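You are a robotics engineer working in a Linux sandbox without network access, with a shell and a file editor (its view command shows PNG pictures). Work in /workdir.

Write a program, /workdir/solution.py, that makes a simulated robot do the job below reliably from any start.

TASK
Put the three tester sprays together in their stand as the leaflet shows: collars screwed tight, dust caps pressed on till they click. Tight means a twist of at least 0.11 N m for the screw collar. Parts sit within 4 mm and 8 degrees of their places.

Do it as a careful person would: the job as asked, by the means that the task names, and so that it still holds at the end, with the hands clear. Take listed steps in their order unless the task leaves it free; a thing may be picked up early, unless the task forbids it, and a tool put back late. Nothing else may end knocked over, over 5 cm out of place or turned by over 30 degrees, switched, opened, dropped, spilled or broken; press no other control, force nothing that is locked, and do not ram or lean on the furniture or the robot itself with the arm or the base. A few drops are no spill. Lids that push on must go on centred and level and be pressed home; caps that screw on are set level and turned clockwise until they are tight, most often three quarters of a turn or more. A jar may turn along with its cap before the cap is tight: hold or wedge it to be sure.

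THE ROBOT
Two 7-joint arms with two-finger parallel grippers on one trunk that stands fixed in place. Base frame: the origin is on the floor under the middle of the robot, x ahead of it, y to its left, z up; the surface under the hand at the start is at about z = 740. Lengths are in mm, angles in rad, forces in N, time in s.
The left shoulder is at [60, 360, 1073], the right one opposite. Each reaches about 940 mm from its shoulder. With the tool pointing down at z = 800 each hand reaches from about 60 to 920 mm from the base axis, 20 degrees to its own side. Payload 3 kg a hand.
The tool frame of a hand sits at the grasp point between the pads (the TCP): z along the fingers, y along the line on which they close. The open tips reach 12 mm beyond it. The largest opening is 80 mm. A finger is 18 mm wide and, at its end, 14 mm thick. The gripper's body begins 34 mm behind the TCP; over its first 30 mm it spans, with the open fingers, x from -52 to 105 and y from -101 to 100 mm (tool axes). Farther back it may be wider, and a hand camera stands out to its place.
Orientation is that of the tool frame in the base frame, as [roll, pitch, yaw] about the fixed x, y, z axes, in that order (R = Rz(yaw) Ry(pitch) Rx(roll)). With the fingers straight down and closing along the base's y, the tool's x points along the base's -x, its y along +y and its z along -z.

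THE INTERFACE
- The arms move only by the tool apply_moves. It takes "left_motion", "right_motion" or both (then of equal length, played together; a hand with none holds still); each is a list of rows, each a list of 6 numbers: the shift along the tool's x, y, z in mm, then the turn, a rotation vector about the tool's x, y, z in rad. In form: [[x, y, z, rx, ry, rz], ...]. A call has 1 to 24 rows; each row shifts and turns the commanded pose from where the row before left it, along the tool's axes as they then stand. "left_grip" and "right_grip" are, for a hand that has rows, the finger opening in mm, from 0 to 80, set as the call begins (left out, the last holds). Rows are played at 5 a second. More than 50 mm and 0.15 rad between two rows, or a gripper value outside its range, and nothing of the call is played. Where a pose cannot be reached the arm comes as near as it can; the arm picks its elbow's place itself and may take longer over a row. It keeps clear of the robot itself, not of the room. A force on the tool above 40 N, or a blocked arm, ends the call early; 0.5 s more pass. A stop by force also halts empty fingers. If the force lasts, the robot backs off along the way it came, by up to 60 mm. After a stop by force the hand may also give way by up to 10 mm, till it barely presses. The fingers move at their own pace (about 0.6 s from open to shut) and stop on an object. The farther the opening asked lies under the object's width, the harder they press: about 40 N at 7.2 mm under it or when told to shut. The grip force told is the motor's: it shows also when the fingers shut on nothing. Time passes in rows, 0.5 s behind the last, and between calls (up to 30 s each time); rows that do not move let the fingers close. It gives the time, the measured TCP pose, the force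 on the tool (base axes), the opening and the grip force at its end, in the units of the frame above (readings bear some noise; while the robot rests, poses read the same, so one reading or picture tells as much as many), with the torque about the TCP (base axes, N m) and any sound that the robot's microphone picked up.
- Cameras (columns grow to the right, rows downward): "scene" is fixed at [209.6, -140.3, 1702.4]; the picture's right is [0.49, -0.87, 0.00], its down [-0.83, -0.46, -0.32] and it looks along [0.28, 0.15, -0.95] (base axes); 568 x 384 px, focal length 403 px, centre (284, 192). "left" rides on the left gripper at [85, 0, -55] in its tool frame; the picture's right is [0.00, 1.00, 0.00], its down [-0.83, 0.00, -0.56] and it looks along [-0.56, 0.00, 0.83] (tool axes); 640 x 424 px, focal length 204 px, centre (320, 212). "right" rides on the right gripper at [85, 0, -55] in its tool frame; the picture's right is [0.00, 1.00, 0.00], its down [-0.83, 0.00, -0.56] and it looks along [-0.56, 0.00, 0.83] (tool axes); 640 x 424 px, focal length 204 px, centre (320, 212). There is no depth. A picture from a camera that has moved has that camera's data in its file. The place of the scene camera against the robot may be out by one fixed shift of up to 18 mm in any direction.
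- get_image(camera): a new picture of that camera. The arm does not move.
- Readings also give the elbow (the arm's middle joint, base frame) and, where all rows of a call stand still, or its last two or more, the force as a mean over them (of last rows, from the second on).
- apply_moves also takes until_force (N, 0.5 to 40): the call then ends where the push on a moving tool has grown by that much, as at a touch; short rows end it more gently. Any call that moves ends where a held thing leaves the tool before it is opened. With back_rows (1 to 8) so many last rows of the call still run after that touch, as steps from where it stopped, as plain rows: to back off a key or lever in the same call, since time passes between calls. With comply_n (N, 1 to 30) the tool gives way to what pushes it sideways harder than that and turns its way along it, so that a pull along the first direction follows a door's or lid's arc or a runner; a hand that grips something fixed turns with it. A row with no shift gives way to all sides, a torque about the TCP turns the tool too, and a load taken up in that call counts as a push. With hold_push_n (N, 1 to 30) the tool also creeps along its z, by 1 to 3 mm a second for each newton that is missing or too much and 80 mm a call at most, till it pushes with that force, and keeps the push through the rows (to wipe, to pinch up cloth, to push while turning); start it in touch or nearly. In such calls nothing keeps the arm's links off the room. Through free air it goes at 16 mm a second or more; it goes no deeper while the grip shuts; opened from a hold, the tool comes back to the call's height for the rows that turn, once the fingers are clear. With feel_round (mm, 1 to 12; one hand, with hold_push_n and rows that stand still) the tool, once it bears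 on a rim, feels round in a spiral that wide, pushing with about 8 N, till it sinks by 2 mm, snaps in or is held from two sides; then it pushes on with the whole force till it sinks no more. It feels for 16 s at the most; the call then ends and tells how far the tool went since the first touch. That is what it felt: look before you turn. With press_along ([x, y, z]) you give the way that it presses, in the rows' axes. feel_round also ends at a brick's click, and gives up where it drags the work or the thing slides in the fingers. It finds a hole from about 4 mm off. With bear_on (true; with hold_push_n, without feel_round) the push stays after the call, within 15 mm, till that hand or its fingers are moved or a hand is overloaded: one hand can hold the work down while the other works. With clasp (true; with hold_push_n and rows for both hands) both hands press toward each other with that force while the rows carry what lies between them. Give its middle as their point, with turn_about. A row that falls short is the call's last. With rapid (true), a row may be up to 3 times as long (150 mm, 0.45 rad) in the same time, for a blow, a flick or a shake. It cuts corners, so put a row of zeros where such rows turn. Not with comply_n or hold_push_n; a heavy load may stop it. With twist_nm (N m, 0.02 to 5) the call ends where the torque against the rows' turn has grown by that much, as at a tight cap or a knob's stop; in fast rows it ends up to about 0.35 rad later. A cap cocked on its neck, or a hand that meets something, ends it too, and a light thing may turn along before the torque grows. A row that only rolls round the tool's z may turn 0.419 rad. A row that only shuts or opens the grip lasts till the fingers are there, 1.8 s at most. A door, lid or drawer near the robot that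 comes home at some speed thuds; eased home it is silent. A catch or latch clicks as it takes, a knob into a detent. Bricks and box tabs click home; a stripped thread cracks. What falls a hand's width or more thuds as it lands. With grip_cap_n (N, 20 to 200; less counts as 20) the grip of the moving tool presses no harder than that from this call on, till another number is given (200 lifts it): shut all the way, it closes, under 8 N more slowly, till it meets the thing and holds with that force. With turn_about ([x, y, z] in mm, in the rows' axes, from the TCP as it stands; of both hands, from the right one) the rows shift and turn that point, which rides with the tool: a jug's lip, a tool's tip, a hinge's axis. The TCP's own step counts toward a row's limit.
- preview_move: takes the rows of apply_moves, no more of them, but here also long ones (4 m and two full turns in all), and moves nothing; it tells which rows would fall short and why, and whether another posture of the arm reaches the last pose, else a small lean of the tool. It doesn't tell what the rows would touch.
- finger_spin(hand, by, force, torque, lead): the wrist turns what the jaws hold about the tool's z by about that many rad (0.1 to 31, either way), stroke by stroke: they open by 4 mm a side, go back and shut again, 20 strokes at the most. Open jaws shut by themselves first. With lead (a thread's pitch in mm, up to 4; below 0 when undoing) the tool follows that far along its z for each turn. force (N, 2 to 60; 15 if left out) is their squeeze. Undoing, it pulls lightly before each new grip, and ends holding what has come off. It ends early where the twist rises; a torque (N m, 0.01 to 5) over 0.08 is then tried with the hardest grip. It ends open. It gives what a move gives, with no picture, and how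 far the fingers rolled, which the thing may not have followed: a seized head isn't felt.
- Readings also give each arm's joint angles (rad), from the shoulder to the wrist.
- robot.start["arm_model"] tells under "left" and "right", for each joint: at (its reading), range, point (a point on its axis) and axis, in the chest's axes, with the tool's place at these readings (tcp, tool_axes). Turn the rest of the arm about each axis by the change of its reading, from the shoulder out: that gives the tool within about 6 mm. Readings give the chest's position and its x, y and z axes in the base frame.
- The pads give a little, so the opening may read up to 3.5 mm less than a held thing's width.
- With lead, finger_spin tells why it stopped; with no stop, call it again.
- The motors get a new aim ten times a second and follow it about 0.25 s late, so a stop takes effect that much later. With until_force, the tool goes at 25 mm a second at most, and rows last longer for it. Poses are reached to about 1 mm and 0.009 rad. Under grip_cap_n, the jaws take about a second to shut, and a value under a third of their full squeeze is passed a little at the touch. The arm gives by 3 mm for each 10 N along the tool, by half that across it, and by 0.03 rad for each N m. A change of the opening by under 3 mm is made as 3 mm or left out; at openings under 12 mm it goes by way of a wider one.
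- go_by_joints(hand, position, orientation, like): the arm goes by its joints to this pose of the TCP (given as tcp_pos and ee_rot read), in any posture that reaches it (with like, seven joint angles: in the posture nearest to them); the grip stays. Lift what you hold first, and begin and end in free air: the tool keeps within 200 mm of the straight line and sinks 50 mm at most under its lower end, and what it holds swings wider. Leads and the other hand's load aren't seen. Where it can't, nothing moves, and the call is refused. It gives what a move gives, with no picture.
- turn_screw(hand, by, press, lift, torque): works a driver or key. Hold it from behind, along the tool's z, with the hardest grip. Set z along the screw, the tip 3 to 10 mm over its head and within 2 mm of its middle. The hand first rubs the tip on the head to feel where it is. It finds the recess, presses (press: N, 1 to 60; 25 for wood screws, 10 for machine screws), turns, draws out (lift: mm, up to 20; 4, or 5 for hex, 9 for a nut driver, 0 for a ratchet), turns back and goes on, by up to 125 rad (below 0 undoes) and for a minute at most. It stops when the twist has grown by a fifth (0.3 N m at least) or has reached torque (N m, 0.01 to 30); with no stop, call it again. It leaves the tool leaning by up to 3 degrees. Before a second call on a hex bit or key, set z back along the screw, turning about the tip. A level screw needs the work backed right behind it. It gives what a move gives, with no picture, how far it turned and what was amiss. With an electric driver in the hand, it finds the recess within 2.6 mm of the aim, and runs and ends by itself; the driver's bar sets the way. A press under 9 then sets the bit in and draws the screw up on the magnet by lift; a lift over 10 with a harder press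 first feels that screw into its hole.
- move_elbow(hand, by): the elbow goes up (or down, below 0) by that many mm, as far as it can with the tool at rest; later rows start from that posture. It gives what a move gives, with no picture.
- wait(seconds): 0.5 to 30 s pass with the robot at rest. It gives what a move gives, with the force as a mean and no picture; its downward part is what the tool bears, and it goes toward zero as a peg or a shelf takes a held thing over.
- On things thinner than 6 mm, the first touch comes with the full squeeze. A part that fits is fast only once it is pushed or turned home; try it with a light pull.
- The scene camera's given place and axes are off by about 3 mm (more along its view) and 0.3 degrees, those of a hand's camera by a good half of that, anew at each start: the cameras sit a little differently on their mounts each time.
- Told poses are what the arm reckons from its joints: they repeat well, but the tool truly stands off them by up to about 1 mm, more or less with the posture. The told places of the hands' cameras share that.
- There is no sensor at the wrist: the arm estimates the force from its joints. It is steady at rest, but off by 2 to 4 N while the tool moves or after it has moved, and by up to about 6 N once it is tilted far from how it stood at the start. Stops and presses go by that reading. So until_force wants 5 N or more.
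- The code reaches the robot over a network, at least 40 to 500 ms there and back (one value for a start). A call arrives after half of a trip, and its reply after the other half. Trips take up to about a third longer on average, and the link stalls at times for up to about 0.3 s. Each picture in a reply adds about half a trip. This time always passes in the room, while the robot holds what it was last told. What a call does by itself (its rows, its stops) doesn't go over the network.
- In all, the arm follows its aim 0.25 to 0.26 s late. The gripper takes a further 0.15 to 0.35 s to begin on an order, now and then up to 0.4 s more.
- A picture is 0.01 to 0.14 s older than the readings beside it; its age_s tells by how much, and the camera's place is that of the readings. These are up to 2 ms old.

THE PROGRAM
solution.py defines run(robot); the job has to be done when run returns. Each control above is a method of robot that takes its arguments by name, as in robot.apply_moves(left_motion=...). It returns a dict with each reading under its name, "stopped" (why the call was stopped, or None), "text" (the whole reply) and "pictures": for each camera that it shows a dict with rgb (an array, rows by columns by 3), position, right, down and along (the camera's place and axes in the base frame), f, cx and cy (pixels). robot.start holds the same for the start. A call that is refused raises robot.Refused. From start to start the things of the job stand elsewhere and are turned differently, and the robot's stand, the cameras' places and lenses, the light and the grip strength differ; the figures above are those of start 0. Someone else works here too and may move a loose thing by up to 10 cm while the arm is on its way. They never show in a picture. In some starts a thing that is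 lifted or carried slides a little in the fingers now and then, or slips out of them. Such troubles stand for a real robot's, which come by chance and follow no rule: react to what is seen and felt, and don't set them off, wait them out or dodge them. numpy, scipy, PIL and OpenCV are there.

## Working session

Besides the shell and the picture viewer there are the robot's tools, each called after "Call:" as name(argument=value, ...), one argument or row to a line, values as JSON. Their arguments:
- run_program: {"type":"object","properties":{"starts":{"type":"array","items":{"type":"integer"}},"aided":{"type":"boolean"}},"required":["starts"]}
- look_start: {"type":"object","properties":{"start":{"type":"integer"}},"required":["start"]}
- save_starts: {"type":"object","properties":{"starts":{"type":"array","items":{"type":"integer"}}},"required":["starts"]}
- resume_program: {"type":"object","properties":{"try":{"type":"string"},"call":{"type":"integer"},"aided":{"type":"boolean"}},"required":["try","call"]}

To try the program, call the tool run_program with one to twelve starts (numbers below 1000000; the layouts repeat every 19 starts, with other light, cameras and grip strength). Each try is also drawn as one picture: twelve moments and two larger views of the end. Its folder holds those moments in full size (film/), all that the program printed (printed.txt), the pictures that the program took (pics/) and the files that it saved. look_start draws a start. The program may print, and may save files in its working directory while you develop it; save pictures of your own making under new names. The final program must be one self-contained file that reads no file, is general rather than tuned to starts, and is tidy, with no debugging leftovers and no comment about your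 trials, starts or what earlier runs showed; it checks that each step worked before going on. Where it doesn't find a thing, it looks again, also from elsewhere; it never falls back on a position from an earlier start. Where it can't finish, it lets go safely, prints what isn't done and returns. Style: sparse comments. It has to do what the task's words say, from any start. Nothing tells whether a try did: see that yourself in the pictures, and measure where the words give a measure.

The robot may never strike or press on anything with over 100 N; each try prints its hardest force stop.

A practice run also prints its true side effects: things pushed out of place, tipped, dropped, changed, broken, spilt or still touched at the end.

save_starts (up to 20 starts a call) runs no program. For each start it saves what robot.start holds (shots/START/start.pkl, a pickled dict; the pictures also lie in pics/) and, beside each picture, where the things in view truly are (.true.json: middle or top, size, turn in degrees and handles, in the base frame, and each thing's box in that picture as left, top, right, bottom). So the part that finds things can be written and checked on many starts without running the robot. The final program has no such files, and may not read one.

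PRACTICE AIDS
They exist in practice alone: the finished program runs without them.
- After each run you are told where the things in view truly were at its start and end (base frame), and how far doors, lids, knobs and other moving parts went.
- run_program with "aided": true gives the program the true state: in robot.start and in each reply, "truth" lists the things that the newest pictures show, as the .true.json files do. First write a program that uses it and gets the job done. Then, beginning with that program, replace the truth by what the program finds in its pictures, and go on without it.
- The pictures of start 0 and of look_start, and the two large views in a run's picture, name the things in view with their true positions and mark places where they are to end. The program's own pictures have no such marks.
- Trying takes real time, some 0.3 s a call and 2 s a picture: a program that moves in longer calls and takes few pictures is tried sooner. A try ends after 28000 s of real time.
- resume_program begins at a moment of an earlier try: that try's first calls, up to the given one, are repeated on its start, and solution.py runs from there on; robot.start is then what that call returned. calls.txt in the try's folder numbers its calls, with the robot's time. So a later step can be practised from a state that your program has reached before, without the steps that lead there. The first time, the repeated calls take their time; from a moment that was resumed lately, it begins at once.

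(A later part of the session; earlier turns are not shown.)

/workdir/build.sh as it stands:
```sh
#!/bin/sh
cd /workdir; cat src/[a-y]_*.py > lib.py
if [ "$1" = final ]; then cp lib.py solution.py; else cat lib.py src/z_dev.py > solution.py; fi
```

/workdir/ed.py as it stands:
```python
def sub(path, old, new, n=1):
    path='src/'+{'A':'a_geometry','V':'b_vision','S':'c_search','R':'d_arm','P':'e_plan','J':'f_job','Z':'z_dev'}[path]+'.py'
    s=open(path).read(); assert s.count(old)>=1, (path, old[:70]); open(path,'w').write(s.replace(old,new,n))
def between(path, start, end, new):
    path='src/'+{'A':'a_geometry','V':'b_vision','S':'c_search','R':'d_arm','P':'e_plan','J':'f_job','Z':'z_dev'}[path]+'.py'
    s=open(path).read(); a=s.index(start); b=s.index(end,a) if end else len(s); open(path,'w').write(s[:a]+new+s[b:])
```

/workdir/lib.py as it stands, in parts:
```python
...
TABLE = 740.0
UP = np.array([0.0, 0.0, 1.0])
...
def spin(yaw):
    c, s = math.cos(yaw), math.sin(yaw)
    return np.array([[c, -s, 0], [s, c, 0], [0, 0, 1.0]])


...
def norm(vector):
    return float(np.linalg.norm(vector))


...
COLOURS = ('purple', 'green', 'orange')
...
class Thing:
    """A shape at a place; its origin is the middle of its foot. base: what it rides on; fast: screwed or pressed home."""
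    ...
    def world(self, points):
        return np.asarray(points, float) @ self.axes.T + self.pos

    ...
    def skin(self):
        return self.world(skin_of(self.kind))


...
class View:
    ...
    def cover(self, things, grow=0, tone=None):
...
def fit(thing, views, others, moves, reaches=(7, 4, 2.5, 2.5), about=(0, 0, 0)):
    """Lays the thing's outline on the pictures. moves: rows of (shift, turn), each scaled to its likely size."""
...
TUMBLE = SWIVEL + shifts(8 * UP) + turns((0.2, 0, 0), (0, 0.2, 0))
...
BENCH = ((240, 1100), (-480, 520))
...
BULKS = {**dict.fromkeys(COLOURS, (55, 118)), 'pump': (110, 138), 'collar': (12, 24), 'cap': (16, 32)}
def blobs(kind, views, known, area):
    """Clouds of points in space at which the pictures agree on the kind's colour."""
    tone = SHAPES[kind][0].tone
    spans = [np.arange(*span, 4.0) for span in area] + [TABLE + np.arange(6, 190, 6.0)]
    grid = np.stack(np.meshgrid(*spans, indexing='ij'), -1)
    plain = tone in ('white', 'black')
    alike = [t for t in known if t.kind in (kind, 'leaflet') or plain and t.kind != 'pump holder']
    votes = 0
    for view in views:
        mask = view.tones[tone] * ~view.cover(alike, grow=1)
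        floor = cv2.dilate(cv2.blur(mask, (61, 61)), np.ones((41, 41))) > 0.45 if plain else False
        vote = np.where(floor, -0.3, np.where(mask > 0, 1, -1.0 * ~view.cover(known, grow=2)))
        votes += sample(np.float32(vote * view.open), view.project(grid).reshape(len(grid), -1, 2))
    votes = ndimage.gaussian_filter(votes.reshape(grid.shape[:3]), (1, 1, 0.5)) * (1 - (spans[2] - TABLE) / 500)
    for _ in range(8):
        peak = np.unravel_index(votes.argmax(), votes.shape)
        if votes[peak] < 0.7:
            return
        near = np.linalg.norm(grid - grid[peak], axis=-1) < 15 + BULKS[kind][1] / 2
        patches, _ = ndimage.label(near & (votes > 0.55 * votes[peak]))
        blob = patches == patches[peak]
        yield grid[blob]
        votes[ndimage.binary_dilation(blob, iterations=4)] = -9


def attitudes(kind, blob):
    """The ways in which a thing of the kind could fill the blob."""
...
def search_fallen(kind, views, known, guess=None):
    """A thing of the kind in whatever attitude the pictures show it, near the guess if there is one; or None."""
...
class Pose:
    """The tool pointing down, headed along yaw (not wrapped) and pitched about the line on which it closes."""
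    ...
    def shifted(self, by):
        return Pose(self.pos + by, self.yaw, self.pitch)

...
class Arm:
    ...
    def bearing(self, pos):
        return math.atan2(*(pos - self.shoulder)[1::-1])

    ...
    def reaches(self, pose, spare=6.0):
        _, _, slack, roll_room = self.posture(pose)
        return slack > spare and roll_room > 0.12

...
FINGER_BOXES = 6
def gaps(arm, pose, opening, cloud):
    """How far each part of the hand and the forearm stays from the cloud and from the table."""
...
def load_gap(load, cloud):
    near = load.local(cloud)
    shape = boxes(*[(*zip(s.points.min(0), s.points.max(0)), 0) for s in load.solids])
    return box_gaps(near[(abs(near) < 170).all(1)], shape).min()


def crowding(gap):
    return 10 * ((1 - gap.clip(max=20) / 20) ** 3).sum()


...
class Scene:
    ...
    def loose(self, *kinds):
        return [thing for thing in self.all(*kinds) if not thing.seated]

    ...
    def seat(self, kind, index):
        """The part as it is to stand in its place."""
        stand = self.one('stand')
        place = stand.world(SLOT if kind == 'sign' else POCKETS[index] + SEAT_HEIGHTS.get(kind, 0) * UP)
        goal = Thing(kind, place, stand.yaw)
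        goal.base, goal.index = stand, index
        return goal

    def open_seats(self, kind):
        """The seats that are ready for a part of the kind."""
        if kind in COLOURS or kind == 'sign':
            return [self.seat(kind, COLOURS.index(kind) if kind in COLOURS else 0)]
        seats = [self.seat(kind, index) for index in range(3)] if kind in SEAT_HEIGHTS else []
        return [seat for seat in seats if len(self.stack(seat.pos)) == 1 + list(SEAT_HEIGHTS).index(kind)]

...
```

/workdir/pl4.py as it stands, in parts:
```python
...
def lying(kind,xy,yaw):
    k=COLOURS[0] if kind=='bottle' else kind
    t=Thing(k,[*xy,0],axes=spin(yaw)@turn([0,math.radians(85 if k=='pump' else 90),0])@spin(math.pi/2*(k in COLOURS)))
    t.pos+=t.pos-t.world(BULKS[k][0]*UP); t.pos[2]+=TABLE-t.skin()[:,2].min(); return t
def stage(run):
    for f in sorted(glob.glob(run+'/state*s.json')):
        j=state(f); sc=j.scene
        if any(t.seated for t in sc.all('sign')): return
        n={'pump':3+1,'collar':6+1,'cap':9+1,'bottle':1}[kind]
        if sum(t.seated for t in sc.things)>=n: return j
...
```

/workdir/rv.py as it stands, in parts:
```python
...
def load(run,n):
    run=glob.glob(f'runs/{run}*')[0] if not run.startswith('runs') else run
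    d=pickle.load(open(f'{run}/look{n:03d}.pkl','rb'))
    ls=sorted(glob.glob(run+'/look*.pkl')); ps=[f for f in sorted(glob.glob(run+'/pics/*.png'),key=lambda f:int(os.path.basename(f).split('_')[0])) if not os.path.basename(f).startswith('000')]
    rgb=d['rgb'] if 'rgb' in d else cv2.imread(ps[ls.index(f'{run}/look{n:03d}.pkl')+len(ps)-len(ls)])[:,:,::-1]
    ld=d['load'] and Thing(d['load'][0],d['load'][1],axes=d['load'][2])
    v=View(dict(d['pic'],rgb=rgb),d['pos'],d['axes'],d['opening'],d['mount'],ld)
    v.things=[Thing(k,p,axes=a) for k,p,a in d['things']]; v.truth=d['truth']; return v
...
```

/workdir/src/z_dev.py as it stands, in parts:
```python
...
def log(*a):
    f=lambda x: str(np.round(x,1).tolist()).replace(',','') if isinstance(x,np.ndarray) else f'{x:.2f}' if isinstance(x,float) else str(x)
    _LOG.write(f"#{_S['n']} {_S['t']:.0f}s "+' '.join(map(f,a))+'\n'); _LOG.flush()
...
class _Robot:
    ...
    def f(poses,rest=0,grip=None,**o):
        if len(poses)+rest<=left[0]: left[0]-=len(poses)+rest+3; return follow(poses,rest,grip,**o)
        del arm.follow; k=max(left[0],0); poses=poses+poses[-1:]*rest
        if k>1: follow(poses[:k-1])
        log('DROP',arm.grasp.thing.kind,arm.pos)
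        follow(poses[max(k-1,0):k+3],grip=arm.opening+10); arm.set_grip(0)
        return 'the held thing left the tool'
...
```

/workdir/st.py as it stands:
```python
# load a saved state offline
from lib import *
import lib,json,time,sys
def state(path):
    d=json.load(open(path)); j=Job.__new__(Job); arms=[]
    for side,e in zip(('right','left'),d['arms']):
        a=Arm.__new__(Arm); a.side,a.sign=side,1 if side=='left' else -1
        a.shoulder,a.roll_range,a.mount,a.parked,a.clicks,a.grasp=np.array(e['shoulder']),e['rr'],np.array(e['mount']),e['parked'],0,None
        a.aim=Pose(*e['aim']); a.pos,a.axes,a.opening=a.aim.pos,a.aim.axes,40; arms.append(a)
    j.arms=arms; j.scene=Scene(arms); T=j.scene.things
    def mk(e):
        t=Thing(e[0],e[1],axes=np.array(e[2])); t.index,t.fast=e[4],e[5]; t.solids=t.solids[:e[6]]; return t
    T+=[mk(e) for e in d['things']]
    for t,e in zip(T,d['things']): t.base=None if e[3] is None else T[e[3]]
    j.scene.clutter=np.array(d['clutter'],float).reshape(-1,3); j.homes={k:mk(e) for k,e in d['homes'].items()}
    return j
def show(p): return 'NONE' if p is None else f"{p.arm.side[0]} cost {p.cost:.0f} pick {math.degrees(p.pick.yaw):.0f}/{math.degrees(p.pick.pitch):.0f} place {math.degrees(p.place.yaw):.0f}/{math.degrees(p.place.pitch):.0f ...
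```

View /workdir/v/a.png

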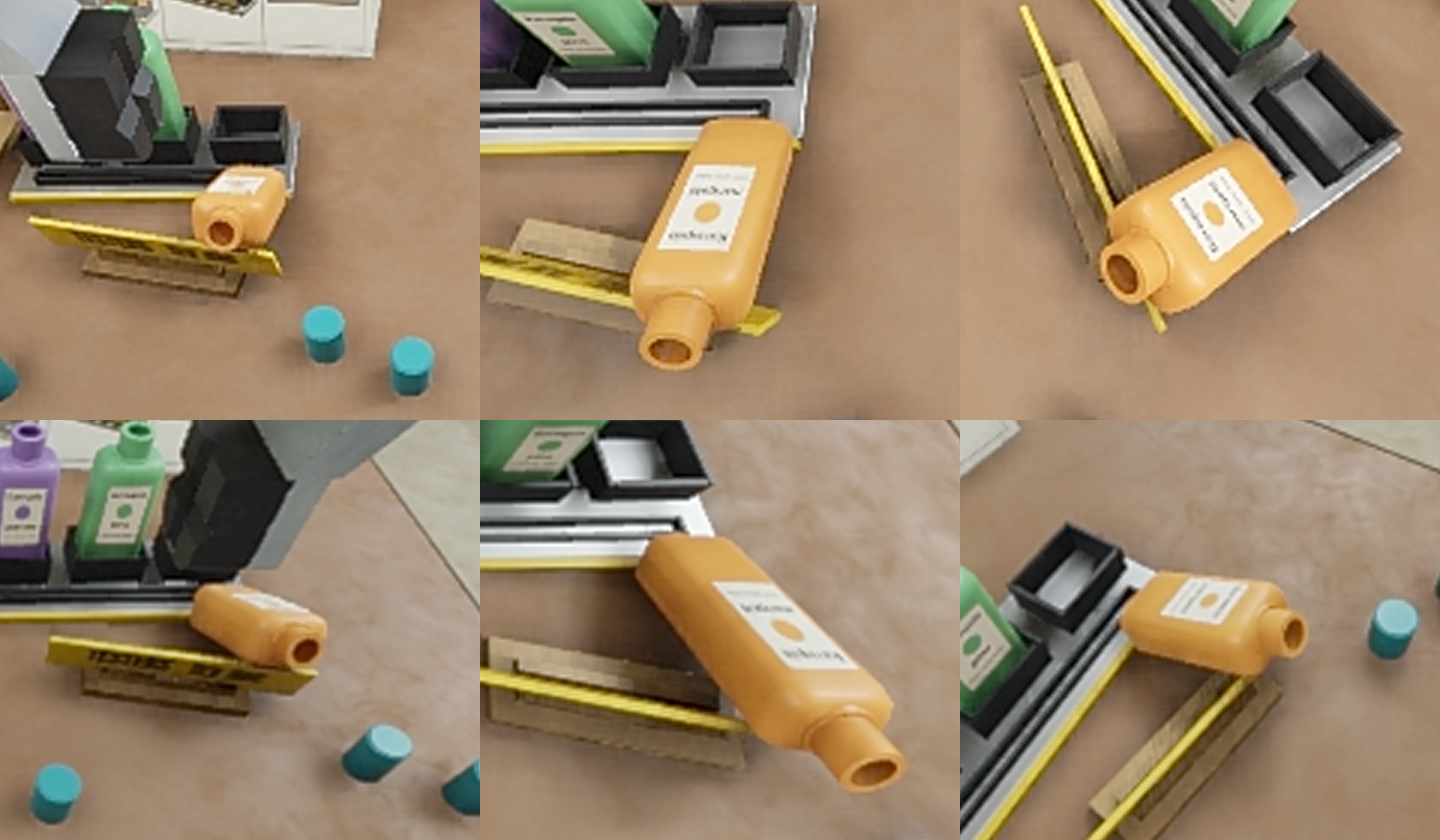

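```bash
cd /workdir && export OMP_NUM_THREADS=1 && cat > t11.py <<'E'
from rv import *
from lib import *
import time
run,kind=sys.argv[1:3]; views=[load(run,int(n)) for n in sys.argv[3:]]
known=[t for t in views[-1].things if t.kind!=kind]
middle=BULKS[kind][0]*UP
t0=time.time()
for blob in blobs(kind,views,known,BENCH):
    print('blob',len(blob),blob.mean(0).round(),np.linalg.eigh(np.cov(blob.T))[1][:,2].round(2),np.sqrt(np.linalg.eigvalsh(np.cov(blob.T))).round())
    for axes in attitudes(kind,blob):
        thing=Thing(kind, blob.mean(0) - axes @ middle, axes=axes); thing.pos[2] += max(0, TABLE - thing.skin()[:, 2].min())
        m=fit(thing, views, known, TUMBLE, (12, 8, 5, 2.5, 2.5), middle)
        print('   ',axes[:,2].round(2),np.round(m,2),thing.pos.round(),thing.axes[:,2].round(2),thing.axes[:,0].round(2))
print(time.time()-t0)
E
python3 t11.py 023_start36 orange 140 142 144 147 149 151; cat t6.py drops.py | head -70
```

```text
blob 1129 [601. -55. 776.] [ 0.27  0.14 -0.95] [ 8. 17. 22.]
    [0. 0. 1.] [106.     0.14   0.13   3.55] [623. -66. 753.] [-0.26  0.04  0.97] [ 0.96 -0.08  0.26]
    [0. 0. 1.] [80.    0.1   0.14  1.97] [606. -70. 750.] [-0.02  0.09  1.  ] [-0.5   0.86 -0.09]
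    [ 0.27  0.14 -0.95] [95.    0.17  0.2   4.8 ] [590. -62. 846.] [ 0.34 -0.06 -0.94] [-0.78 -0.59 -0.24]
    [ 0.27  0.14 -0.95] [112.     0.18   0.24   5.63] [584. -73. 869.] [ 0.35  0.1  -0.93] [-0.4   0.92 -0.05]
    [-0.27 -0.14  0.95] [113.     0.16   0.29   5.04] [635. -73. 739.] [-0.42  0.13  0.9 ] [-0.8  -0.51 -0.3 ]
    [-0.27 -0.14  0.95] [99.    0.13  0.16  3.57] [627. -59. 756.] [-0.46 -0.06  0.89] [-0.11 -0.99 -0.13]
    [0.89 0.46 0.  ] [138.     0.21   0.3   11.19] [574. -70. 797.] [ 0.93  0.17 -0.33] [-0.15 -0.64 -0.75]
    [0.89 0.46 0.  ] [136.     0.2    0.3    9.74] [574. -70. 796.] [ 0.93  0.17 -0.32] [0.15 0.63 0.76]
    [-0.89 -0.46  0.  ] [89.    0.11  0.15  3.12] [655. -40. 767.] [-0.87 -0.4   0.29] [-0.04 -0.53 -0.85]
    [-0.89 -0.46  0.  ] [104.     0.13   0.18   3.63] [664. -37. 760.] [-0.84 -0.39  0.38] [-0.09 -0.59 -0.8 ]
blob 334 [677. -53. 763.] [-0.51  0.56  0.65] [ 6.  9. 17.]
    [0. 0. 1.] [102.     0.14   0.15   4.56] [668. -64. 750.] [0.13 0.04 0.99] [-0.26  0.97 -0.01]
    [0. 0. 1.] [74.    0.1   0.08  2.9 ] [659. -66. 743.] [0.25 0.18 0.95] [-0.93 -0.24  0.29]
    [-0.51  0.56  0.65] [104.     0.16   0.15   3.87] [673. -68. 749.] [-0.27  0.35  0.9 ] [ 0.03  0.94 -0.35]
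    [-0.51  0.56  0.65] [114.     0.18   0.15   5.69] [ 681. -118.  710.] [-0.22  0.72  0.65] [-0.94 -0.33  0.04]
    [ 0.51 -0.56 -0.65] [91.    0.17  0.11  6.78] [633. -31. 831.] [ 0.41 -0.39 -0.82] [-0.1   0.88 -0.46]
    [ 0.51 -0.56 -0.65] [73.    0.18  0.28  5.23] [634. -42. 799.] [ 0.57 -0.33 -0.76] [0.75 0.58 0.32]
    [-0.68  0.74  0.  ] [42.    0.07  0.13  0.59] [ 708. -100.  751.] [-0.62  0.78 -0.07] [-0.03 -0.12 -0.99]
    [-0.68  0.74  0.  ] [45.    0.08  0.11  0.73] [ 698. -104.  775.] [-0.53  0.77 -0.34] [-0.24 -0.52 -0.82]
    [ 0.68 -0.74  0.  ] [86.    0.16  0.14  5.05] [607. -36. 736.] [ 0.89 -0.37  0.28] [-0.02 -0.64 -0.77]
    [ 0.68 -0.74  0.  ] [122.     0.26   0.23  10.92] [606. -60. 780.] [ 0.91 -0.02 -0.42] [0.35 0.6  0.72]
blob 422 [648. 197. 775.] [-0.26 -0.31  0.91] [ 4. 12. 21.]
    [0. 0. 1.] [13.    0.03  0.12  0.24] [636. 197. 729.] [ 0.13 -0.01  0.99] [-0.65 -0.76  0.08]
    [0. 0. 1.] [8.   0.03 0.15 0.11] [664. 203. 733.] [-0.11 -0.01  0.99] [0.99 0.1  0.11]
    [-0.26 -0.31  0.91] [69.    0.13  0.16  1.89] [660. 218. 754.] [-0.23 -0.33  0.92] [-0.47 -0.79 -0.4 ]
    [-0.26 -0.31  0.91] [77.    0.12  0.12  1.93] [656. 199. 748.] [-0.2  -0.16  0.97] [-0.09 -0.98 -0.19]
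    [ 0.26  0.31 -0.91] [9.   0.02 0.08 0.14] [654. 196. 857.] [ 0.05  0.06 -1.  ] [-1.    0.02 -0.05]
    [ 0.26  0.31 -0.91] [16.    0.03  0.04  0.22] [633. 141. 846.] [ 0.21  0.62 -0.75] [-0.27  0.78  0.57]
    [-0.64 -0.77  0.  ] [49.   0.1  0.1  1.1] [722. 253. 787.] [-0.73 -0.62 -0.28] [-0.6   0.78 -0.14]
    [-0.64 -0.77  0.  ] [41.    0.08  0.11  1.21] [716. 231. 819.] [-0.7  -0.39 -0.61] [ 0.3  -0.92  0.24]
    [0.64 0.77 0.  ] [9.   0.02 0.08 0.14] [610. 165. 781.] [0.76 0.65 0.02] [ 0.03 -0.   -1.  ]
    [0.64 0.77 0.  ] [10.    0.02  0.07  0.13] [616. 156. 756.] [0.29 0.88 0.38] [-0.71  0.46 -0.52]
blob 377 [611.  28. 761.] [ 0.43  0.81 -0.4 ] [ 4. 10. 20.]
    [0. 0. 1.] [33.    0.05  0.09  0.53] [616.  33. 749.] [-0.12 -0.08  0.99] [-0.08  0.99  0.07]
    [0. 0. 1.] [33.    0.05  0.09  0.53] [608.  23. 749.] [-0.05  0.02  1.  ] [-0.8   0.6  -0.05]
    [ 0.43  0.81 -0.4 ] [3.8e+01 5.0e-02 3.0e-02 8.1e-01] [590. -36. 812.] [ 0.25  0.91 -0.34] [ 0.24 -0.4  -0.89]
    [ 0.43  0.81 -0.4 ] [3.1e+01 4.0e-02 3.0e-02 5.5e-01] [582. -29. 819.] [ 0.37  0.81 -0.46] [-0.89  0.45  0.08]
    [-0.43 -0.81  0.4 ] [4.70e+01 6.00e-02 3.00e-02 1.14e+00] [636.  80. 776.] [-0.38 -0.87  0.3 ] [-0.07 -0.3  -0.95]
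    [-0.43 -0.81  0.4 ] [5.50e+01 7.00e-02 5.00e-02 1.65e+00] [641.  72. 770.] [-0.4  -0.89  0.2 ] [ 0.72 -0.17  0.67]
    [0.47 0.88 0.  ] [36.    0.05  0.05  0.58] [585. -41. 811.] [ 0.28  0.9  -0.33] [-0.05 -0.33 -0.94]
    [0.47 0.88 0.  ] [4.80e+01 6.00e-02 3.00e-02 1.24e+00] [578. -40. 805.] [ 0.36  0.92 -0.13] [-0.61  0.34  0.72]
    [-0.47 -0.88  0.  ] [47.    0.06  0.05  0.96] [635.  77. 780.] [-0.35 -0.93 -0.13] [ 0.17  0.07 -0.98]
    [-0.47 -0.88  0.  ] [4.7e+01 6.0e-02 4.0e-02 9.5e-01] [642.  74. 761.] [-0.43 -0.9   0.03] [ 0.52 -0.28 -0.81]
blob 883 [792. 194. 782.] [-0.53 -0.44  0.73] [ 6. 14. 29.]
    [0. 0. 1.] [60.    0.14  0.1   2.49] [803. 190. 758.] [-0.12 -0.1   0.99] [-0.96 -0.26 -0.14]
    [0. 0. 1.] [44.    0.12  0.14  2.25] [822. 204. 764.] [-0.27 -0.23  0.94] [ 0.78 -0.62  0.08]
    [-0.53 -0.44  0.73] [24.    0.12  0.19  1.44] [823. 213. 737.] [-0.42 -0.32  0.85] [-0.56 -0.64 -0.52]
    [-0.53 -0.44  0.73] [36.    0.14  0.18  1.92] [822. 188. 717.] [-0.34 -0.09  0.93] [ 0.63 -0.76  0.16]
    [ 0.53  0.44 -0.73] [19.    0.09  0.06  1.31] [762. 158. 831.] [ 0.53  0.48 -0.7 ] [-0.5  -0.49 -0.71]
    [ 0.53  0.44 -0.73] [28.    0.1   0.05  1.64] [769. 156. 837.] [ 0.39  0.33 -0.86] [-0.4   0.9   0.17]
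    [-0.76 -0.64  0.  ] [41.    0.1   0.1   2.19] [832. 217. 839.] [-0.67 -0.51 -0.54] [ 0.42  0.34 -0.84]
    [-0.76 -0.64  0.  ] [18.    0.05  0.12  0.39] [816. 229. 772.] [-0.69 -0.69  0.2 ] [-0.41  0.16 -0.9 ]
    [0.76 0.64 0.  ] [45.    0.14  0.09  3.29] [758. 154. 769.] [0.6  0.59 0.53] [ 0.42  0.33 -0.84]
    [0.76 0.64 0.  ] [27.    0.1   0.1   1.52] [775. 163. 780.] [0.78 0.63 0.  ] [-0.63  0.78 -0.03]
blob 68 [598. -20. 832.] [-0.38 -0.17  0.91] [5. 5. 9.]
    [0. 0. 1.] [35.    0.04  0.04  0.5 ] [604. -29. 783.] [-0.04  0.06  1.  ] [-0.93 -0.37 -0.01]
    [0. 0. 1.] [61.    0.07  0.14  1.43] [609. -29. 802.] [-0.15  0.01  0.99] [-0.2  -0.98 -0.02]
    [-0.38 -0.17  0.91] [75.    0.09  0.18  2.72] [642. -32. 774.] [-0.61 -0.04  0.79] [-0.79  0.01 -0.61]
    [-0.38 -0.17  0.91] [98.    0.12  0.31  3.33] [649. -48. 777.] [-0.65  0.09  0.75] [-0.41 -0.88 -0.24]
    [ 0.38  0.17 -0.91] [51.    0.09  0.21  1.69] [591. -52. 849.] [ 0.51  0.13 -0.85] [-0.84  0.27 -0.47]
    [ 0.38  0.17 -0.91] [70.    0.12  0.27  2.69] [585. -44. 850.] [ 0.65 -0.02 -0.76] [0.38 0.87 0.3 ]
    [-0.91 -0.41  0.  ] [6.40e+01 7.00e-02 4.00e-02 1.62e+00] [651.   3. 820.] [-0.89 -0.43  0.17] [ 0.1  -0.53 -0.84]
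    [-0.91 -0.41  0.  ] [63.    0.07  0.07  1.3 ] [649.   1. 814.] [-0.88 -0.44  0.19] [ 0.26 -0.77 -0.58]
    [0.91 0.41 0.  ] [84.    0.11  0.14  3.35] [553. -44. 826.] [0.93 0.37 0.03] [ 0.16 -0.34 -0.93]
    [0.91 0.41 0.  ] [69.    0.09  0.12  2.24] [562. -41. 831.] [ 0.89  0.43 -0.15] [-0.26  0.76  0.6 ]
blob 55 [645. -63. 750.] [0.13 0.98 0.14] [ 3.  6. 10.]
    [0. 0. 1.] [57.    0.09  0.09  1.2 ] [666. -59. 738.] [-0.2  -0.03  0.98] [0.77 0.61 0.17]
    [0. 0. 1.] [100.     0.16   0.18   4.48] [673. -66. 732.] [-0.28  0.05  0.96] [-0.96  0.03 -0.28]
    [0.13 0.98 0.14] [81.    0.12  0.17  2.28] [ 626. -120.  733.] [0.5  0.83 0.27] [-0.12  0.37 -0.92]
    [0.13 0.98 0.14] [120.     0.17   0.19   5.15] [ 663. -133.  727.] [0.01 0.9  0.43] [-0.95 -0.13  0.29]
    [-0.13 -0.98 -0.14] [86.    0.14  0.28  3.09] [666. -46. 787.] [-0.39 -0.65 -0.65] [-0.08  0.73 -0.68]
    [-0.13 -0.98 -0.14] [133.     0.21   0.33   8.61] [662. -45. 772.] [ 0.05 -0.89 -0.46] [ 0.96  0.16 -0.22]
    [0.13 0.99 0.  ] [74.    0.1   0.1   1.79] [ 646. -128.  727.] [0.22 0.9  0.38] [-0.51  0.44 -0.74]
    [0.13 0.99 0.  ] [111.     0.15   0.17   6.04] [ 664. -137.  735.] [0.02 0.96 0.28] [-0.98  0.07 -0.18]
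    [-0.13 -0.99  0.  ] [68.    0.11  0.14  2.2 ] [697. -38. 732.] [-0.8  -0.47  0.38] [-0.29 -0.24 -0.93]
    [-0.13 -0.99  0.  ] [71.    0.11  0.12  2.25] [695. -45. 724.] [-0.71 -0.45  0.54] [ 0.54 -0.84  0.02]
blob 20 [642. 178. 843.] [-0.59 -0.52  0.62] [2. 3. 6.]
    [0. 0. 1.] [36.    0.06  0.19  1.04] [673. 222. 793.] [-0.23 -0.36  0.91] [-0.93 -0.19 -0.31]
    [0. 0. 1.] [37.    0.05  0.14  0.75] [655. 198. 785.] [-0.09 -0.16  0.98] [ 0.68 -0.73 -0.06]
    [-0.59 -0.52  0.62] [35.    0.05  0.17  0.74] [549. 185. 788.] [ 0.39 -0.34  0.86] [ 0.6  -0.62 -0.51]
    [-0.59 -0.52  0.62] [29.    0.04  0.1   0.32] [645. 201. 796.] [-0.44 -0.47  0.77] [ 0.9  -0.26  0.36]
    [ 0.59  0.52 -0.62] [13.    0.02  0.04  0.16] [622. 137. 858.] [ 0.32  0.73 -0.6 ] [-0.49 -0.42 -0.77]
    [ 0.59  0.52 -0.62] [2.   0.01 0.08 0.01] [602. 163. 877.] [ 0.67  0.42 -0.62] [-0.55  0.83 -0.03]
    [-0.75 -0.66  0.  ] [3.1e+01 4.0e-02 3.0e-02 6.5e-01] [661. 221. 853.] [-0.59 -0.8  -0.01] [-0.    0.02 -1.  ]
    [-0.75 -0.66  0.  ] [3.7e+01 6.0e-02 3.0e-02 7.9e-01] [670. 211. 828.] [-0.66 -0.72  0.19] [ 0.7  -0.69 -0.18]
    [0.75 0.66 0.  ] [13.    0.02  0.05  0.11] [613. 113. 822.] [0.43 0.81 0.39] [-0.05  0.45 -0.89]
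    [0.75 0.66 0.  ] [19.    0.02  0.02  0.18] [600. 149. 801.] [0.66 0.28 0.69] [-0.62 -0.31  0.72]
20.70898699760437
from drops import *
import time
HH={'pump':69,'collar':12,'cap':16}
def known_for(c,all_cases,v):
    K=list(v.things)
    for o in all_cases:
        if o['run']==c['run'] and o is not c and o['kind']==c['kind']:
            if o['kind']=='pump':
                t=search_fallen('pump',[load(o['run'],n) for n in o['survey']+o['close']],v.things,Thing('pump',o['c']-[0,0,69 if o['tilt']<20 else 110]))
                if t and norm(t.world([0,0,69])-o['c'])<15: K.append(t)
            else: K.append(Thing(o['kind'],o['c'],solids=[barrel(None,(16,-16),(16,16))]))
    return K
def tilt(t): return math.degrees(math.acos(np.clip(t.axes[2,2],-1,1)))
if __name__=='__main__':
    C=list(cases())
    for c in C:
        if c['kind'] not in sys.argv[1].split(',') : continue
        sv=[load(c['run'],n) for n in c['survey']]; cl=[load(c['run'],n) for n in c['close']]
        K=known_for(c,C,sv[0]); out=[]; t=None
        for vs in (sv,cl)[:1+bool(cl)]:
            t0=time.time(); t=search_fallen(c['kind'],vs,K,t)
            out.append('%.0fs '%(time.time()-t0)+(f"t{tilt(t):.0f} d{(t.world([0,0,HH.get(c['kind'],59)])-c['c']).round().astype(int)}" if t else 'NONE'))
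            if not t: break
        print(c['s'],c['kind'],'true tilt',c['tilt'],'z',c['c'][2],' | '.join(out))
from rv import *
import re
def cases():
    for s in (19,20,21,22,25,27):
        run=f'runs/021_start{s}'; L=open(run+'/log.txt').read().split('\n'); at=None
        n0=int(re.match(r'#(\d+)',[l for l in L if 'FINAL SURVEY' in l][0]).group(1))
        ns=sorted(int(f[-7:-4]) for f in glob.glob(run+'/look*.pkl')); sv=[n for n in ns if n>n0][:6]
        out=[]
        for l in L:
            m=re.search(r' AT (\w+) \[(.*?)\] tilt (\d+) yaw (\S+)',l)
            if m: out.append(dict(run=run,s=s,kind=m[1],c=np.array(eval(m[2])),tilt=int(m[3]),yaw=float(m[4]),survey=sv,close=[]))
            m=re.search(r'CLOSE .*\] (\d+) (\d+)',l)
            if m: out[-1]['close']=[int(m[1]),int(m[2])]
        yield from out
if __name__=='__main__':
    ims=[]
    for c in cases():
        if c['kind']==sys.argv[1] and c['close'] and (len(sys.argv)<3 or c['tilt']>5 or c['c'][2]>760 or c['s'] in (21,27)):
            for n in c['close']:
                v=load(c['run'],n); r=int(sys.argv[2]) if len(sys.argv)>2 else 60
                im=overlay(v,[],150/r,around(v,c['c'],r)); cv2.putText(im,f"{c['s']} t{c['tilt']}",(4,14),0,.5,(255,255,255),1); ims.append(im)
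    grid(ims,6)
```

```bash
cd /workdir && export OMP_NUM_THREADS=1 && cat > /tmp/e3.py <<'E'
from ed import *
sub('S','''        mask = view.tones[tone] * ~view.cover(alike, grow=1)
''','''        mask = view.tones[tone] * ~view.cover(alike, grow=1)
        if kind in COLOURS:
            # The label counts too.
            for contour in cv2.findContours(np.uint8(mask), cv2.RETR_EXTERNAL, cv2.CHAIN_APPROX_SIMPLE)[0]:
                cv2.fillConvexPoly(mask, cv2.convexHull(contour), 1)
''')
E
PYTHONPATH=. python3 /tmp/e3.py && ./build.sh && cat > t12.py <<'E'
from rv import *
from lib import *
import time,re,multiprocessing as mp
def surveys(run):
    ns=sorted(int(f[-7:-4]) for f in glob.glob(run+'/look*.pkl')); out=[]
    for l in open(run+'/log.txt'):
        m=re.match(r'#(\d+) .* FALLEN (\w+) (6|12) (.*)',l)
        if m and m[2] in COLOURS: out.append((run,m[2],[n for n in ns if n<=int(m[1])][-6:],m[4].strip()))
    return out
def one(c):
    run,kind,ns,was=c; views=[load(run,n) for n in ns]; known=[t for t in views[-1].things if t.kind!=kind]
    t0=time.time(); t=search_fallen(kind,views,known)
    return f"{run[5:]} {kind} {ns[-1]} was {was} now "+('NONE' if not t else f'{t.pos.round()} {t.axes[:,2].round(2)} {t.axes[:,0].round(2)}')+' %.0fs'%(time.time()-t0)
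C=[c for r in sorted(glob.glob('runs/02[2-9]_start*')) for c in surveys(r)]
for r in mp.Pool(2).map(one,C): print(r)
E
python3 t12.py; python3 t11.py 023_start36 orange 140 142 144 147 149 151 | head -24
```

```text
022_start8 purple 72 was [524.3 60.3 740.0] tilt 0 TRUE[-0.3 -0.3 0.0] dyaw 1.6 tilt 0 now [524.  60. 740.] [0. 0. 1.] [0.94 0.33 0.  ] 19s
023_start36 orange 151 was NONE now [680. -64. 755.] [-0.86 -0.01  0.51] [-0.03 -1.   -0.08] 20s
023_start36 orange 164 was NONE now [681. -63. 754.] [-0.86 -0.02  0.5 ] [-0.03 -1.   -0.09] 21s
023_start36 orange 180 was NONE now [681. -64. 755.] [-0.86 -0.02  0.5 ] [-0.01 -1.   -0.04] 21s
023_start36 orange 193 was NONE now [681. -64. 754.] [-0.87 -0.02  0.5 ] [-0.04 -0.99 -0.1 ] 20s
023_start36 orange 209 was NONE now [681. -63. 754.] [-0.86 -0.02  0.5 ] [-0.05 -0.99 -0.12] 20s
023_start36 orange 222 was [681.2 -63.5 753.1] tilt 60 now [681. -63. 753.] [-0.86 -0.02  0.5 ] [-0.03 -1.   -0.08] 20s
023_start36 orange 272 was [623.9 -152.0 740.0] tilt 0 now [ 624. -152.  740.] [0. 0. 1.] [-1.    0.03  0.  ] 19s
023_start37 green 42 was [688.9 -180.9 764.3] tilt 89 now [ 689. -181.  764.] [0.18 0.98 0.01] [ 0.06 -0.   -1.  ] 17s
023_start40 purple 248 was [612.5 -271.6 740.0] tilt 0 now [ 613. -272.  740.] [0. 0. 1.] [-0.99 -0.1   0.  ] 10s
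blob 3813 [630. -52. 769.] [-0.97  0.04  0.24] [16. 21. 27.]
    [0. 0. 1.] [93.    0.13  0.13  3.84] [623. -65. 750.] [0.03 0.   1.  ] [-0.99  0.13  0.03]
    [0. 0. 1.] [63.    0.11  0.19  1.7 ] [656. -53. 717.] [-0.1 -0.   1. ] [-0.36 -0.93 -0.04]
    [-0.97  0.04  0.24] [404.     0.53   0.59  90.07] [680. -64. 751.] [-0.86 -0.01  0.52] [-0.19 -0.92 -0.33]
    [-0.97  0.04  0.24] [505.     0.64   0.6  124.22] [680. -64. 753.] [-0.86 -0.02  0.51] [-0.11 -0.97 -0.21]
    [ 0.97 -0.04 -0.24] [230.     0.38   0.42  29.73] [591. -64. 793.] [ 0.89  0.04 -0.46] [-0.33 -0.64 -0.7 ]
    [ 0.97 -0.04 -0.24] [233.     0.38   0.39  30.99] [591. -64. 794.] [ 0.88  0.04 -0.47] [0.34 0.63 0.7 ]
    [-1.    0.04  0.  ] [413.     0.54   0.6   91.16] [680. -64. 751.] [-0.86 -0.01  0.51] [-0.18 -0.93 -0.32]
    [-1.    0.04  0.  ] [504.     0.64   0.61 113.6 ] [680. -64. 753.] [-0.86 -0.01  0.51] [-0.12 -0.96 -0.23]
    [ 1.   -0.04  0.  ] [230.     0.38   0.41  30.14] [591. -64. 793.] [ 0.89  0.04 -0.46] [-0.33 -0.64 -0.7 ]
    [ 1.   -0.04  0.  ] [232.     0.38   0.4   30.2 ] [591. -64. 793.] [ 0.88  0.05 -0.46] [0.34 0.63 0.7 ]
blob 574 [648. 198. 778.] [-0.2  -0.2   0.96] [ 5. 12. 24.]
    [0. 0. 1.] [16.    0.07  0.2   0.63] [665. 222. 728.] [-0.07 -0.13  0.99] [-0.55 -0.82 -0.15]
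    [0. 0. 1.] [23.    0.08  0.44  0.93] [663. 220. 732.] [-0.09 -0.19  0.98] [-0.48 -0.85 -0.21]
    [-0.2  -0.2   0.96] [47.    0.08  0.11  0.84] [622. 192. 737.] [0.19 0.01 0.98] [ 0.95 -0.27 -0.18]
    [-0.2  -0.2   0.96] [62.    0.09  0.1   1.31] [638. 199. 746.] [-0.05 -0.16  0.99] [-0.49 -0.86 -0.17]
    [ 0.2   0.2  -0.96] [18.    0.04  0.09  0.27] [663. 181. 847.] [-0.11  0.28 -0.95] [-0.11 -0.96 -0.27]
    [ 0.2   0.2  -0.96] [7.   0.01 0.04 0.08] [644. 162. 850.] [ 0.16  0.43 -0.89] [-0.91  0.41  0.03]
    [-0.71 -0.7   0.  ] [34.    0.07  0.15  0.89] [692. 230. 839.] [-0.44 -0.39 -0.81] [ 0.89 -0.04 -0.46]
    [-0.71 -0.7   0.  ] [46.    0.09  0.15  1.26] [724. 258. 760.] [-0.75 -0.65 -0.05] [ 0.61 -0.73  0.3 ]
    [0.71 0.7  0.  ] [17.    0.03  0.07  0.21] [588. 144. 758.] [0.68 0.61 0.41] [ 0.31  0.26 -0.91]
    [0.71 0.7  0.  ] [1.   0.   0.06 0.  ] [609. 159. 778.] [0.71 0.7  0.  ] [-0.7   0.71 -0.  ]
blob 337 [595. -26. 816.] [-0.3  -0.86  0.42] [ 5. 10. 23.]
    [0. 0. 1.] [46.    0.06  0.05  1.08] [590. -30. 756.] [0.  0.1 1. ] [ 0.04 -0.99  0.1 ]Exception ignored on flushing sys.stdout:
BrokenPipeError: [Errno 32] Broken pipe
```

```bash
cd /workdir && export OMP_NUM_THREADS=1 && (timeout 560 python3 pl4.py bottle 1 > o1 &  timeout 560 python3 pl4.py pump 1 > o2; wait); cut -c1-220 o1 o2
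```

```text
020_start0 NONE (8) | NONE (-) | r cost 8 pick 119/10 place 14/-80 (0) | NONE (0)
020_start10 NONE (-) | NONE (-) | NONE (-) | NONE (-)
020_start11 NONE (-) | r cost 10 pick 170/10 place 154/-80 (2) | NONE (-) | l cost 26 pick -74/10 place -179/-80 (17)
020_start12 NONE (-) | NONE (7) | NONE (-) | NONE (-)
020_start15 NONE (0) | NONE (2) | NONE (-) | NONE (-)
020_start16 NONE (-) | NONE (5) | NONE (8) | NONE (-)
020_start4 NONE (-) | NONE (5) | r cost 10 pick 22/10 place -83/-80 (2) | NONE (-)
020_start5 r cost 19 pick 156/10 place 140/-80 (4) | l cost 9 pick -92/10 place -198/-80 (1) | l cost 10 pick -76/10 place -181/-80 (1) | NONE (-)
020_start6 r cost 12 pick 16/10 place -90/-80 (2) | NONE (7) | NONE (9) | l cost 24 pick -85/28 place 80/-62 (3)
020_start7 NONE (-) | NONE (-) | r cost 8 pick 26/10 place 191/-80 (0) | l cost 12 pick -110/10 place -126/-80 (3)
020_start9 r cost 8 pick -32/10 place -48/-80 (0) | r cost 9 pick -6/10 place 158/-80 (0) | r cost 9 pick 24/10 place -82/-80 (1) | NONE (-)
bottle [0.31818182 0.54545455]
020_start0 NONE (-) | NONE (-) | NONE (-) | NONE (-)
020_start11 NONE (-) | NONE (-) | NONE (-) | NONE (-)
020_start12 NONE (-) | NONE (-) | NONE (-) | NONE (6)
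020_start15 NONE (-) | NONE (-) | NONE (-) | NONE (-)
020_start16 NONE (-) | NONE (-) | NONE (-) | NONE (-)
020_start4 NONE (-) | NONE (-) | NONE (-) | NONE (-)
020_start5 NONE (-) | NONE (-) | NONE (18) | NONE (-)
020_start6 l cost 28 pick -181/10 place -168/-75 (7) | NONE (-) | NONE (-) | NONE (-)
020_start7 NONE (-) | NONE (-) | NONE (-) | NONE (-)
020_start9 NONE (-) | NONE (-) | NONE (-) | NONE (7)
pump [0.025 0.1  ]
```

```bash
cd /workdir && export OMP_NUM_THREADS=1 && cat > pl5.py <<'E'
import sys; sys.argv+=['1']
from pl4 import *
import multiprocessing as mp
HOLDS={'bottle':((20,None),(40,None),(60,None),(80,None),(110,24)),'pump':((60,4),(76,7),(94,12),(109,22),(126,14))}
def picks(sc,t,slants,raise_=8):
    cloud=sc.cloud([t]); cloud=cloud[np.linalg.norm(cloud[:,:2]-t.pos[:2],axis=1)<420]; out=[]
    along=math.atan2(t.axes[1,2],t.axes[0,2]); skin=t.skin()
    for (hold,w),slant in itertools.product(HOLDS[kind],slants):
        at=t.world(hold*UP); R=spin(slant)
        swung=Thing(t.kind,at+R@(t.pos-at),axes=R@t.axes)
        if slant and load_gap(swung,cloud[cloud[:,2]>TABLE+3])<-1: continue
        loc=(skin-at)@spin(along+slant); y=loc[abs(loc[:,0])<13,1]; mid=(y.max()+y.min())/2; width=np.ptp(y)+10
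        if width>80: continue
        for pitch,arm,half in itertools.product(np.radians((0,12,-12,28,-28,-45)),sc.arms,range(-3,4)):
            yaw=along+slant+half*math.pi; facing=yaw-arm.bearing(at)
            if abs(facing)>3.8: continue
            pos=at+spin(along+slant)@[0,mid,raise_*(kind=='bottle')]; pos[2]=max(pos[2],TABLE+12.4*math.cos(pitch)+9.5*abs(math.sin(pitch))+1.6)
            pose=Pose(pos,yaw,pitch)
            if not(arm.reaches(pose) and arm.reaches(pose.shifted(80*UP))): continue
            gap=gaps(arm,pose,width,cloud)
            if gap[:FINGER_BOXES].min()>1.5 and gap[FINGER_BOXES:].min()>3: out.append((crowding(gap)+8*abs(slant)+3*abs(pitch),hold,round(math.degrees(slant)),round(math.degrees(pitch))))
    return min(out,default=None)
def one(run):
    rng=np.random.default_rng(int(run.split('start')[1])); j=stage(run)
    if not j: return []
    sc=j.scene; old=(sc.loose(*COLOURS) if kind=='bottle' else sc.loose(kind))[0]; seat=sc.open_seats(old.kind)[0]; sc.things.remove(old); out=[]
    for _ in range(8):
        while 1:
            t=lying(kind,(old.pos+rng.random()*(seat.pos-old.pos))[:2]+rng.normal(0,50,2),rng.random()*6.28)
            if kind=='bottle': t=Thing(old.kind,t.pos,axes=t.axes)
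            if load_gap(t,sc.cloud())>1 and t.pos[0]>380: break
        t0=time.time(); a=picks(sc,t,[0]); b=picks(sc,t,np.radians(np.arange(-60,61,12))); out.append((a,b,time.time()-t0,t.world(60*UP).round(),run))
    return out
if __name__=='__main__':
    R=sum(mp.Pool(2).map(one,sorted(glob.glob('runs/020_start*'))),[])
    print(kind,len(R),np.mean([[r[0] is not None,r[1] is not None,r[2]] for r in R],0))
    print([tuple(round(x) for x in r[1]) for r in R if r[1] and not r[0]])
    print([(r[4][14:],r[3][:2].astype(int).tolist()) for r in R if not r[1]])
E
python3 pl5.py bottle; python3 pl5.py pump
```

```text
bottle 88 [0.93181818 0.94318182 2.25812277]
[(17, 60, 12, -45)]
[('10', [731, -15]), ('12', [718, -81]), ('12', [726, -91]), ('12', [710, -27]), ('6', [486, 229])]
pump 80 [0.2        0.425      6.74011804]
[(24, 126, -48, 28), (8, 94, 48, -28), (16, 94, 48, 0), (15, 109, -60, 0), (13, 94, 48, 0), (14, 94, -48, -12), (19, 60, -60, -12), (8, 109, -48, -12), (11, 94, 60, 0), (7, 109, -48, 0), (5, 126, -36, 0), (8, 76, 60, 0), (12, 60, 12, 28), (12, 109, -36, -12), (13, 76, 60, -28), (10, 109, 60, -12), (14, 94, -60, 0), (28, 126, 24, -45)]
[('0', [628, 156]), ('0', [647, 157]), ('0', [550, -20]), ('0', [659, 151]), ('11', [724, 174]), ('11', [794, 209]), ('11', [733, 135]), ('11', [722, -18]), ('12', [676, 28]), ('12', [550, -33]), ('12', [689, 7]), ('12', [592, 4]), ('12', [633, 44]), ('15', [607, 73]), ('15', [606, 95]), ('15', [655, 77]), ('15', [568, 80]), ('16', [765, 209]), ('16', [791, 256]), ('16', [790, 123]), ('16', [644, 257]), ('16', [732, 249]), ('16', [685, 240]), ('4', [626, -40]), ('4', [768, -5]), ('5', [643, -29]), ('5', [701, 168]), ('5', [576, 131]), ('5', [616, 107]), ('5', [585, 149]), ('5', [607, 142]), ('6', [713, 49]), ('6', [670, 127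]), ('6', [538, 17]), ('6', [714, 132]), ('7', [781, 283]), ('7', [711, 236]), ('7', [772, 71]), ('7', [749, 149]), ('7', [754, 228]), ('7', [613, 72]), ('9', [849, 56]), ('9', [828, -44]), ('9', [822, 34]), ('9', [811, 4]), ('9', [833, 33])]
```

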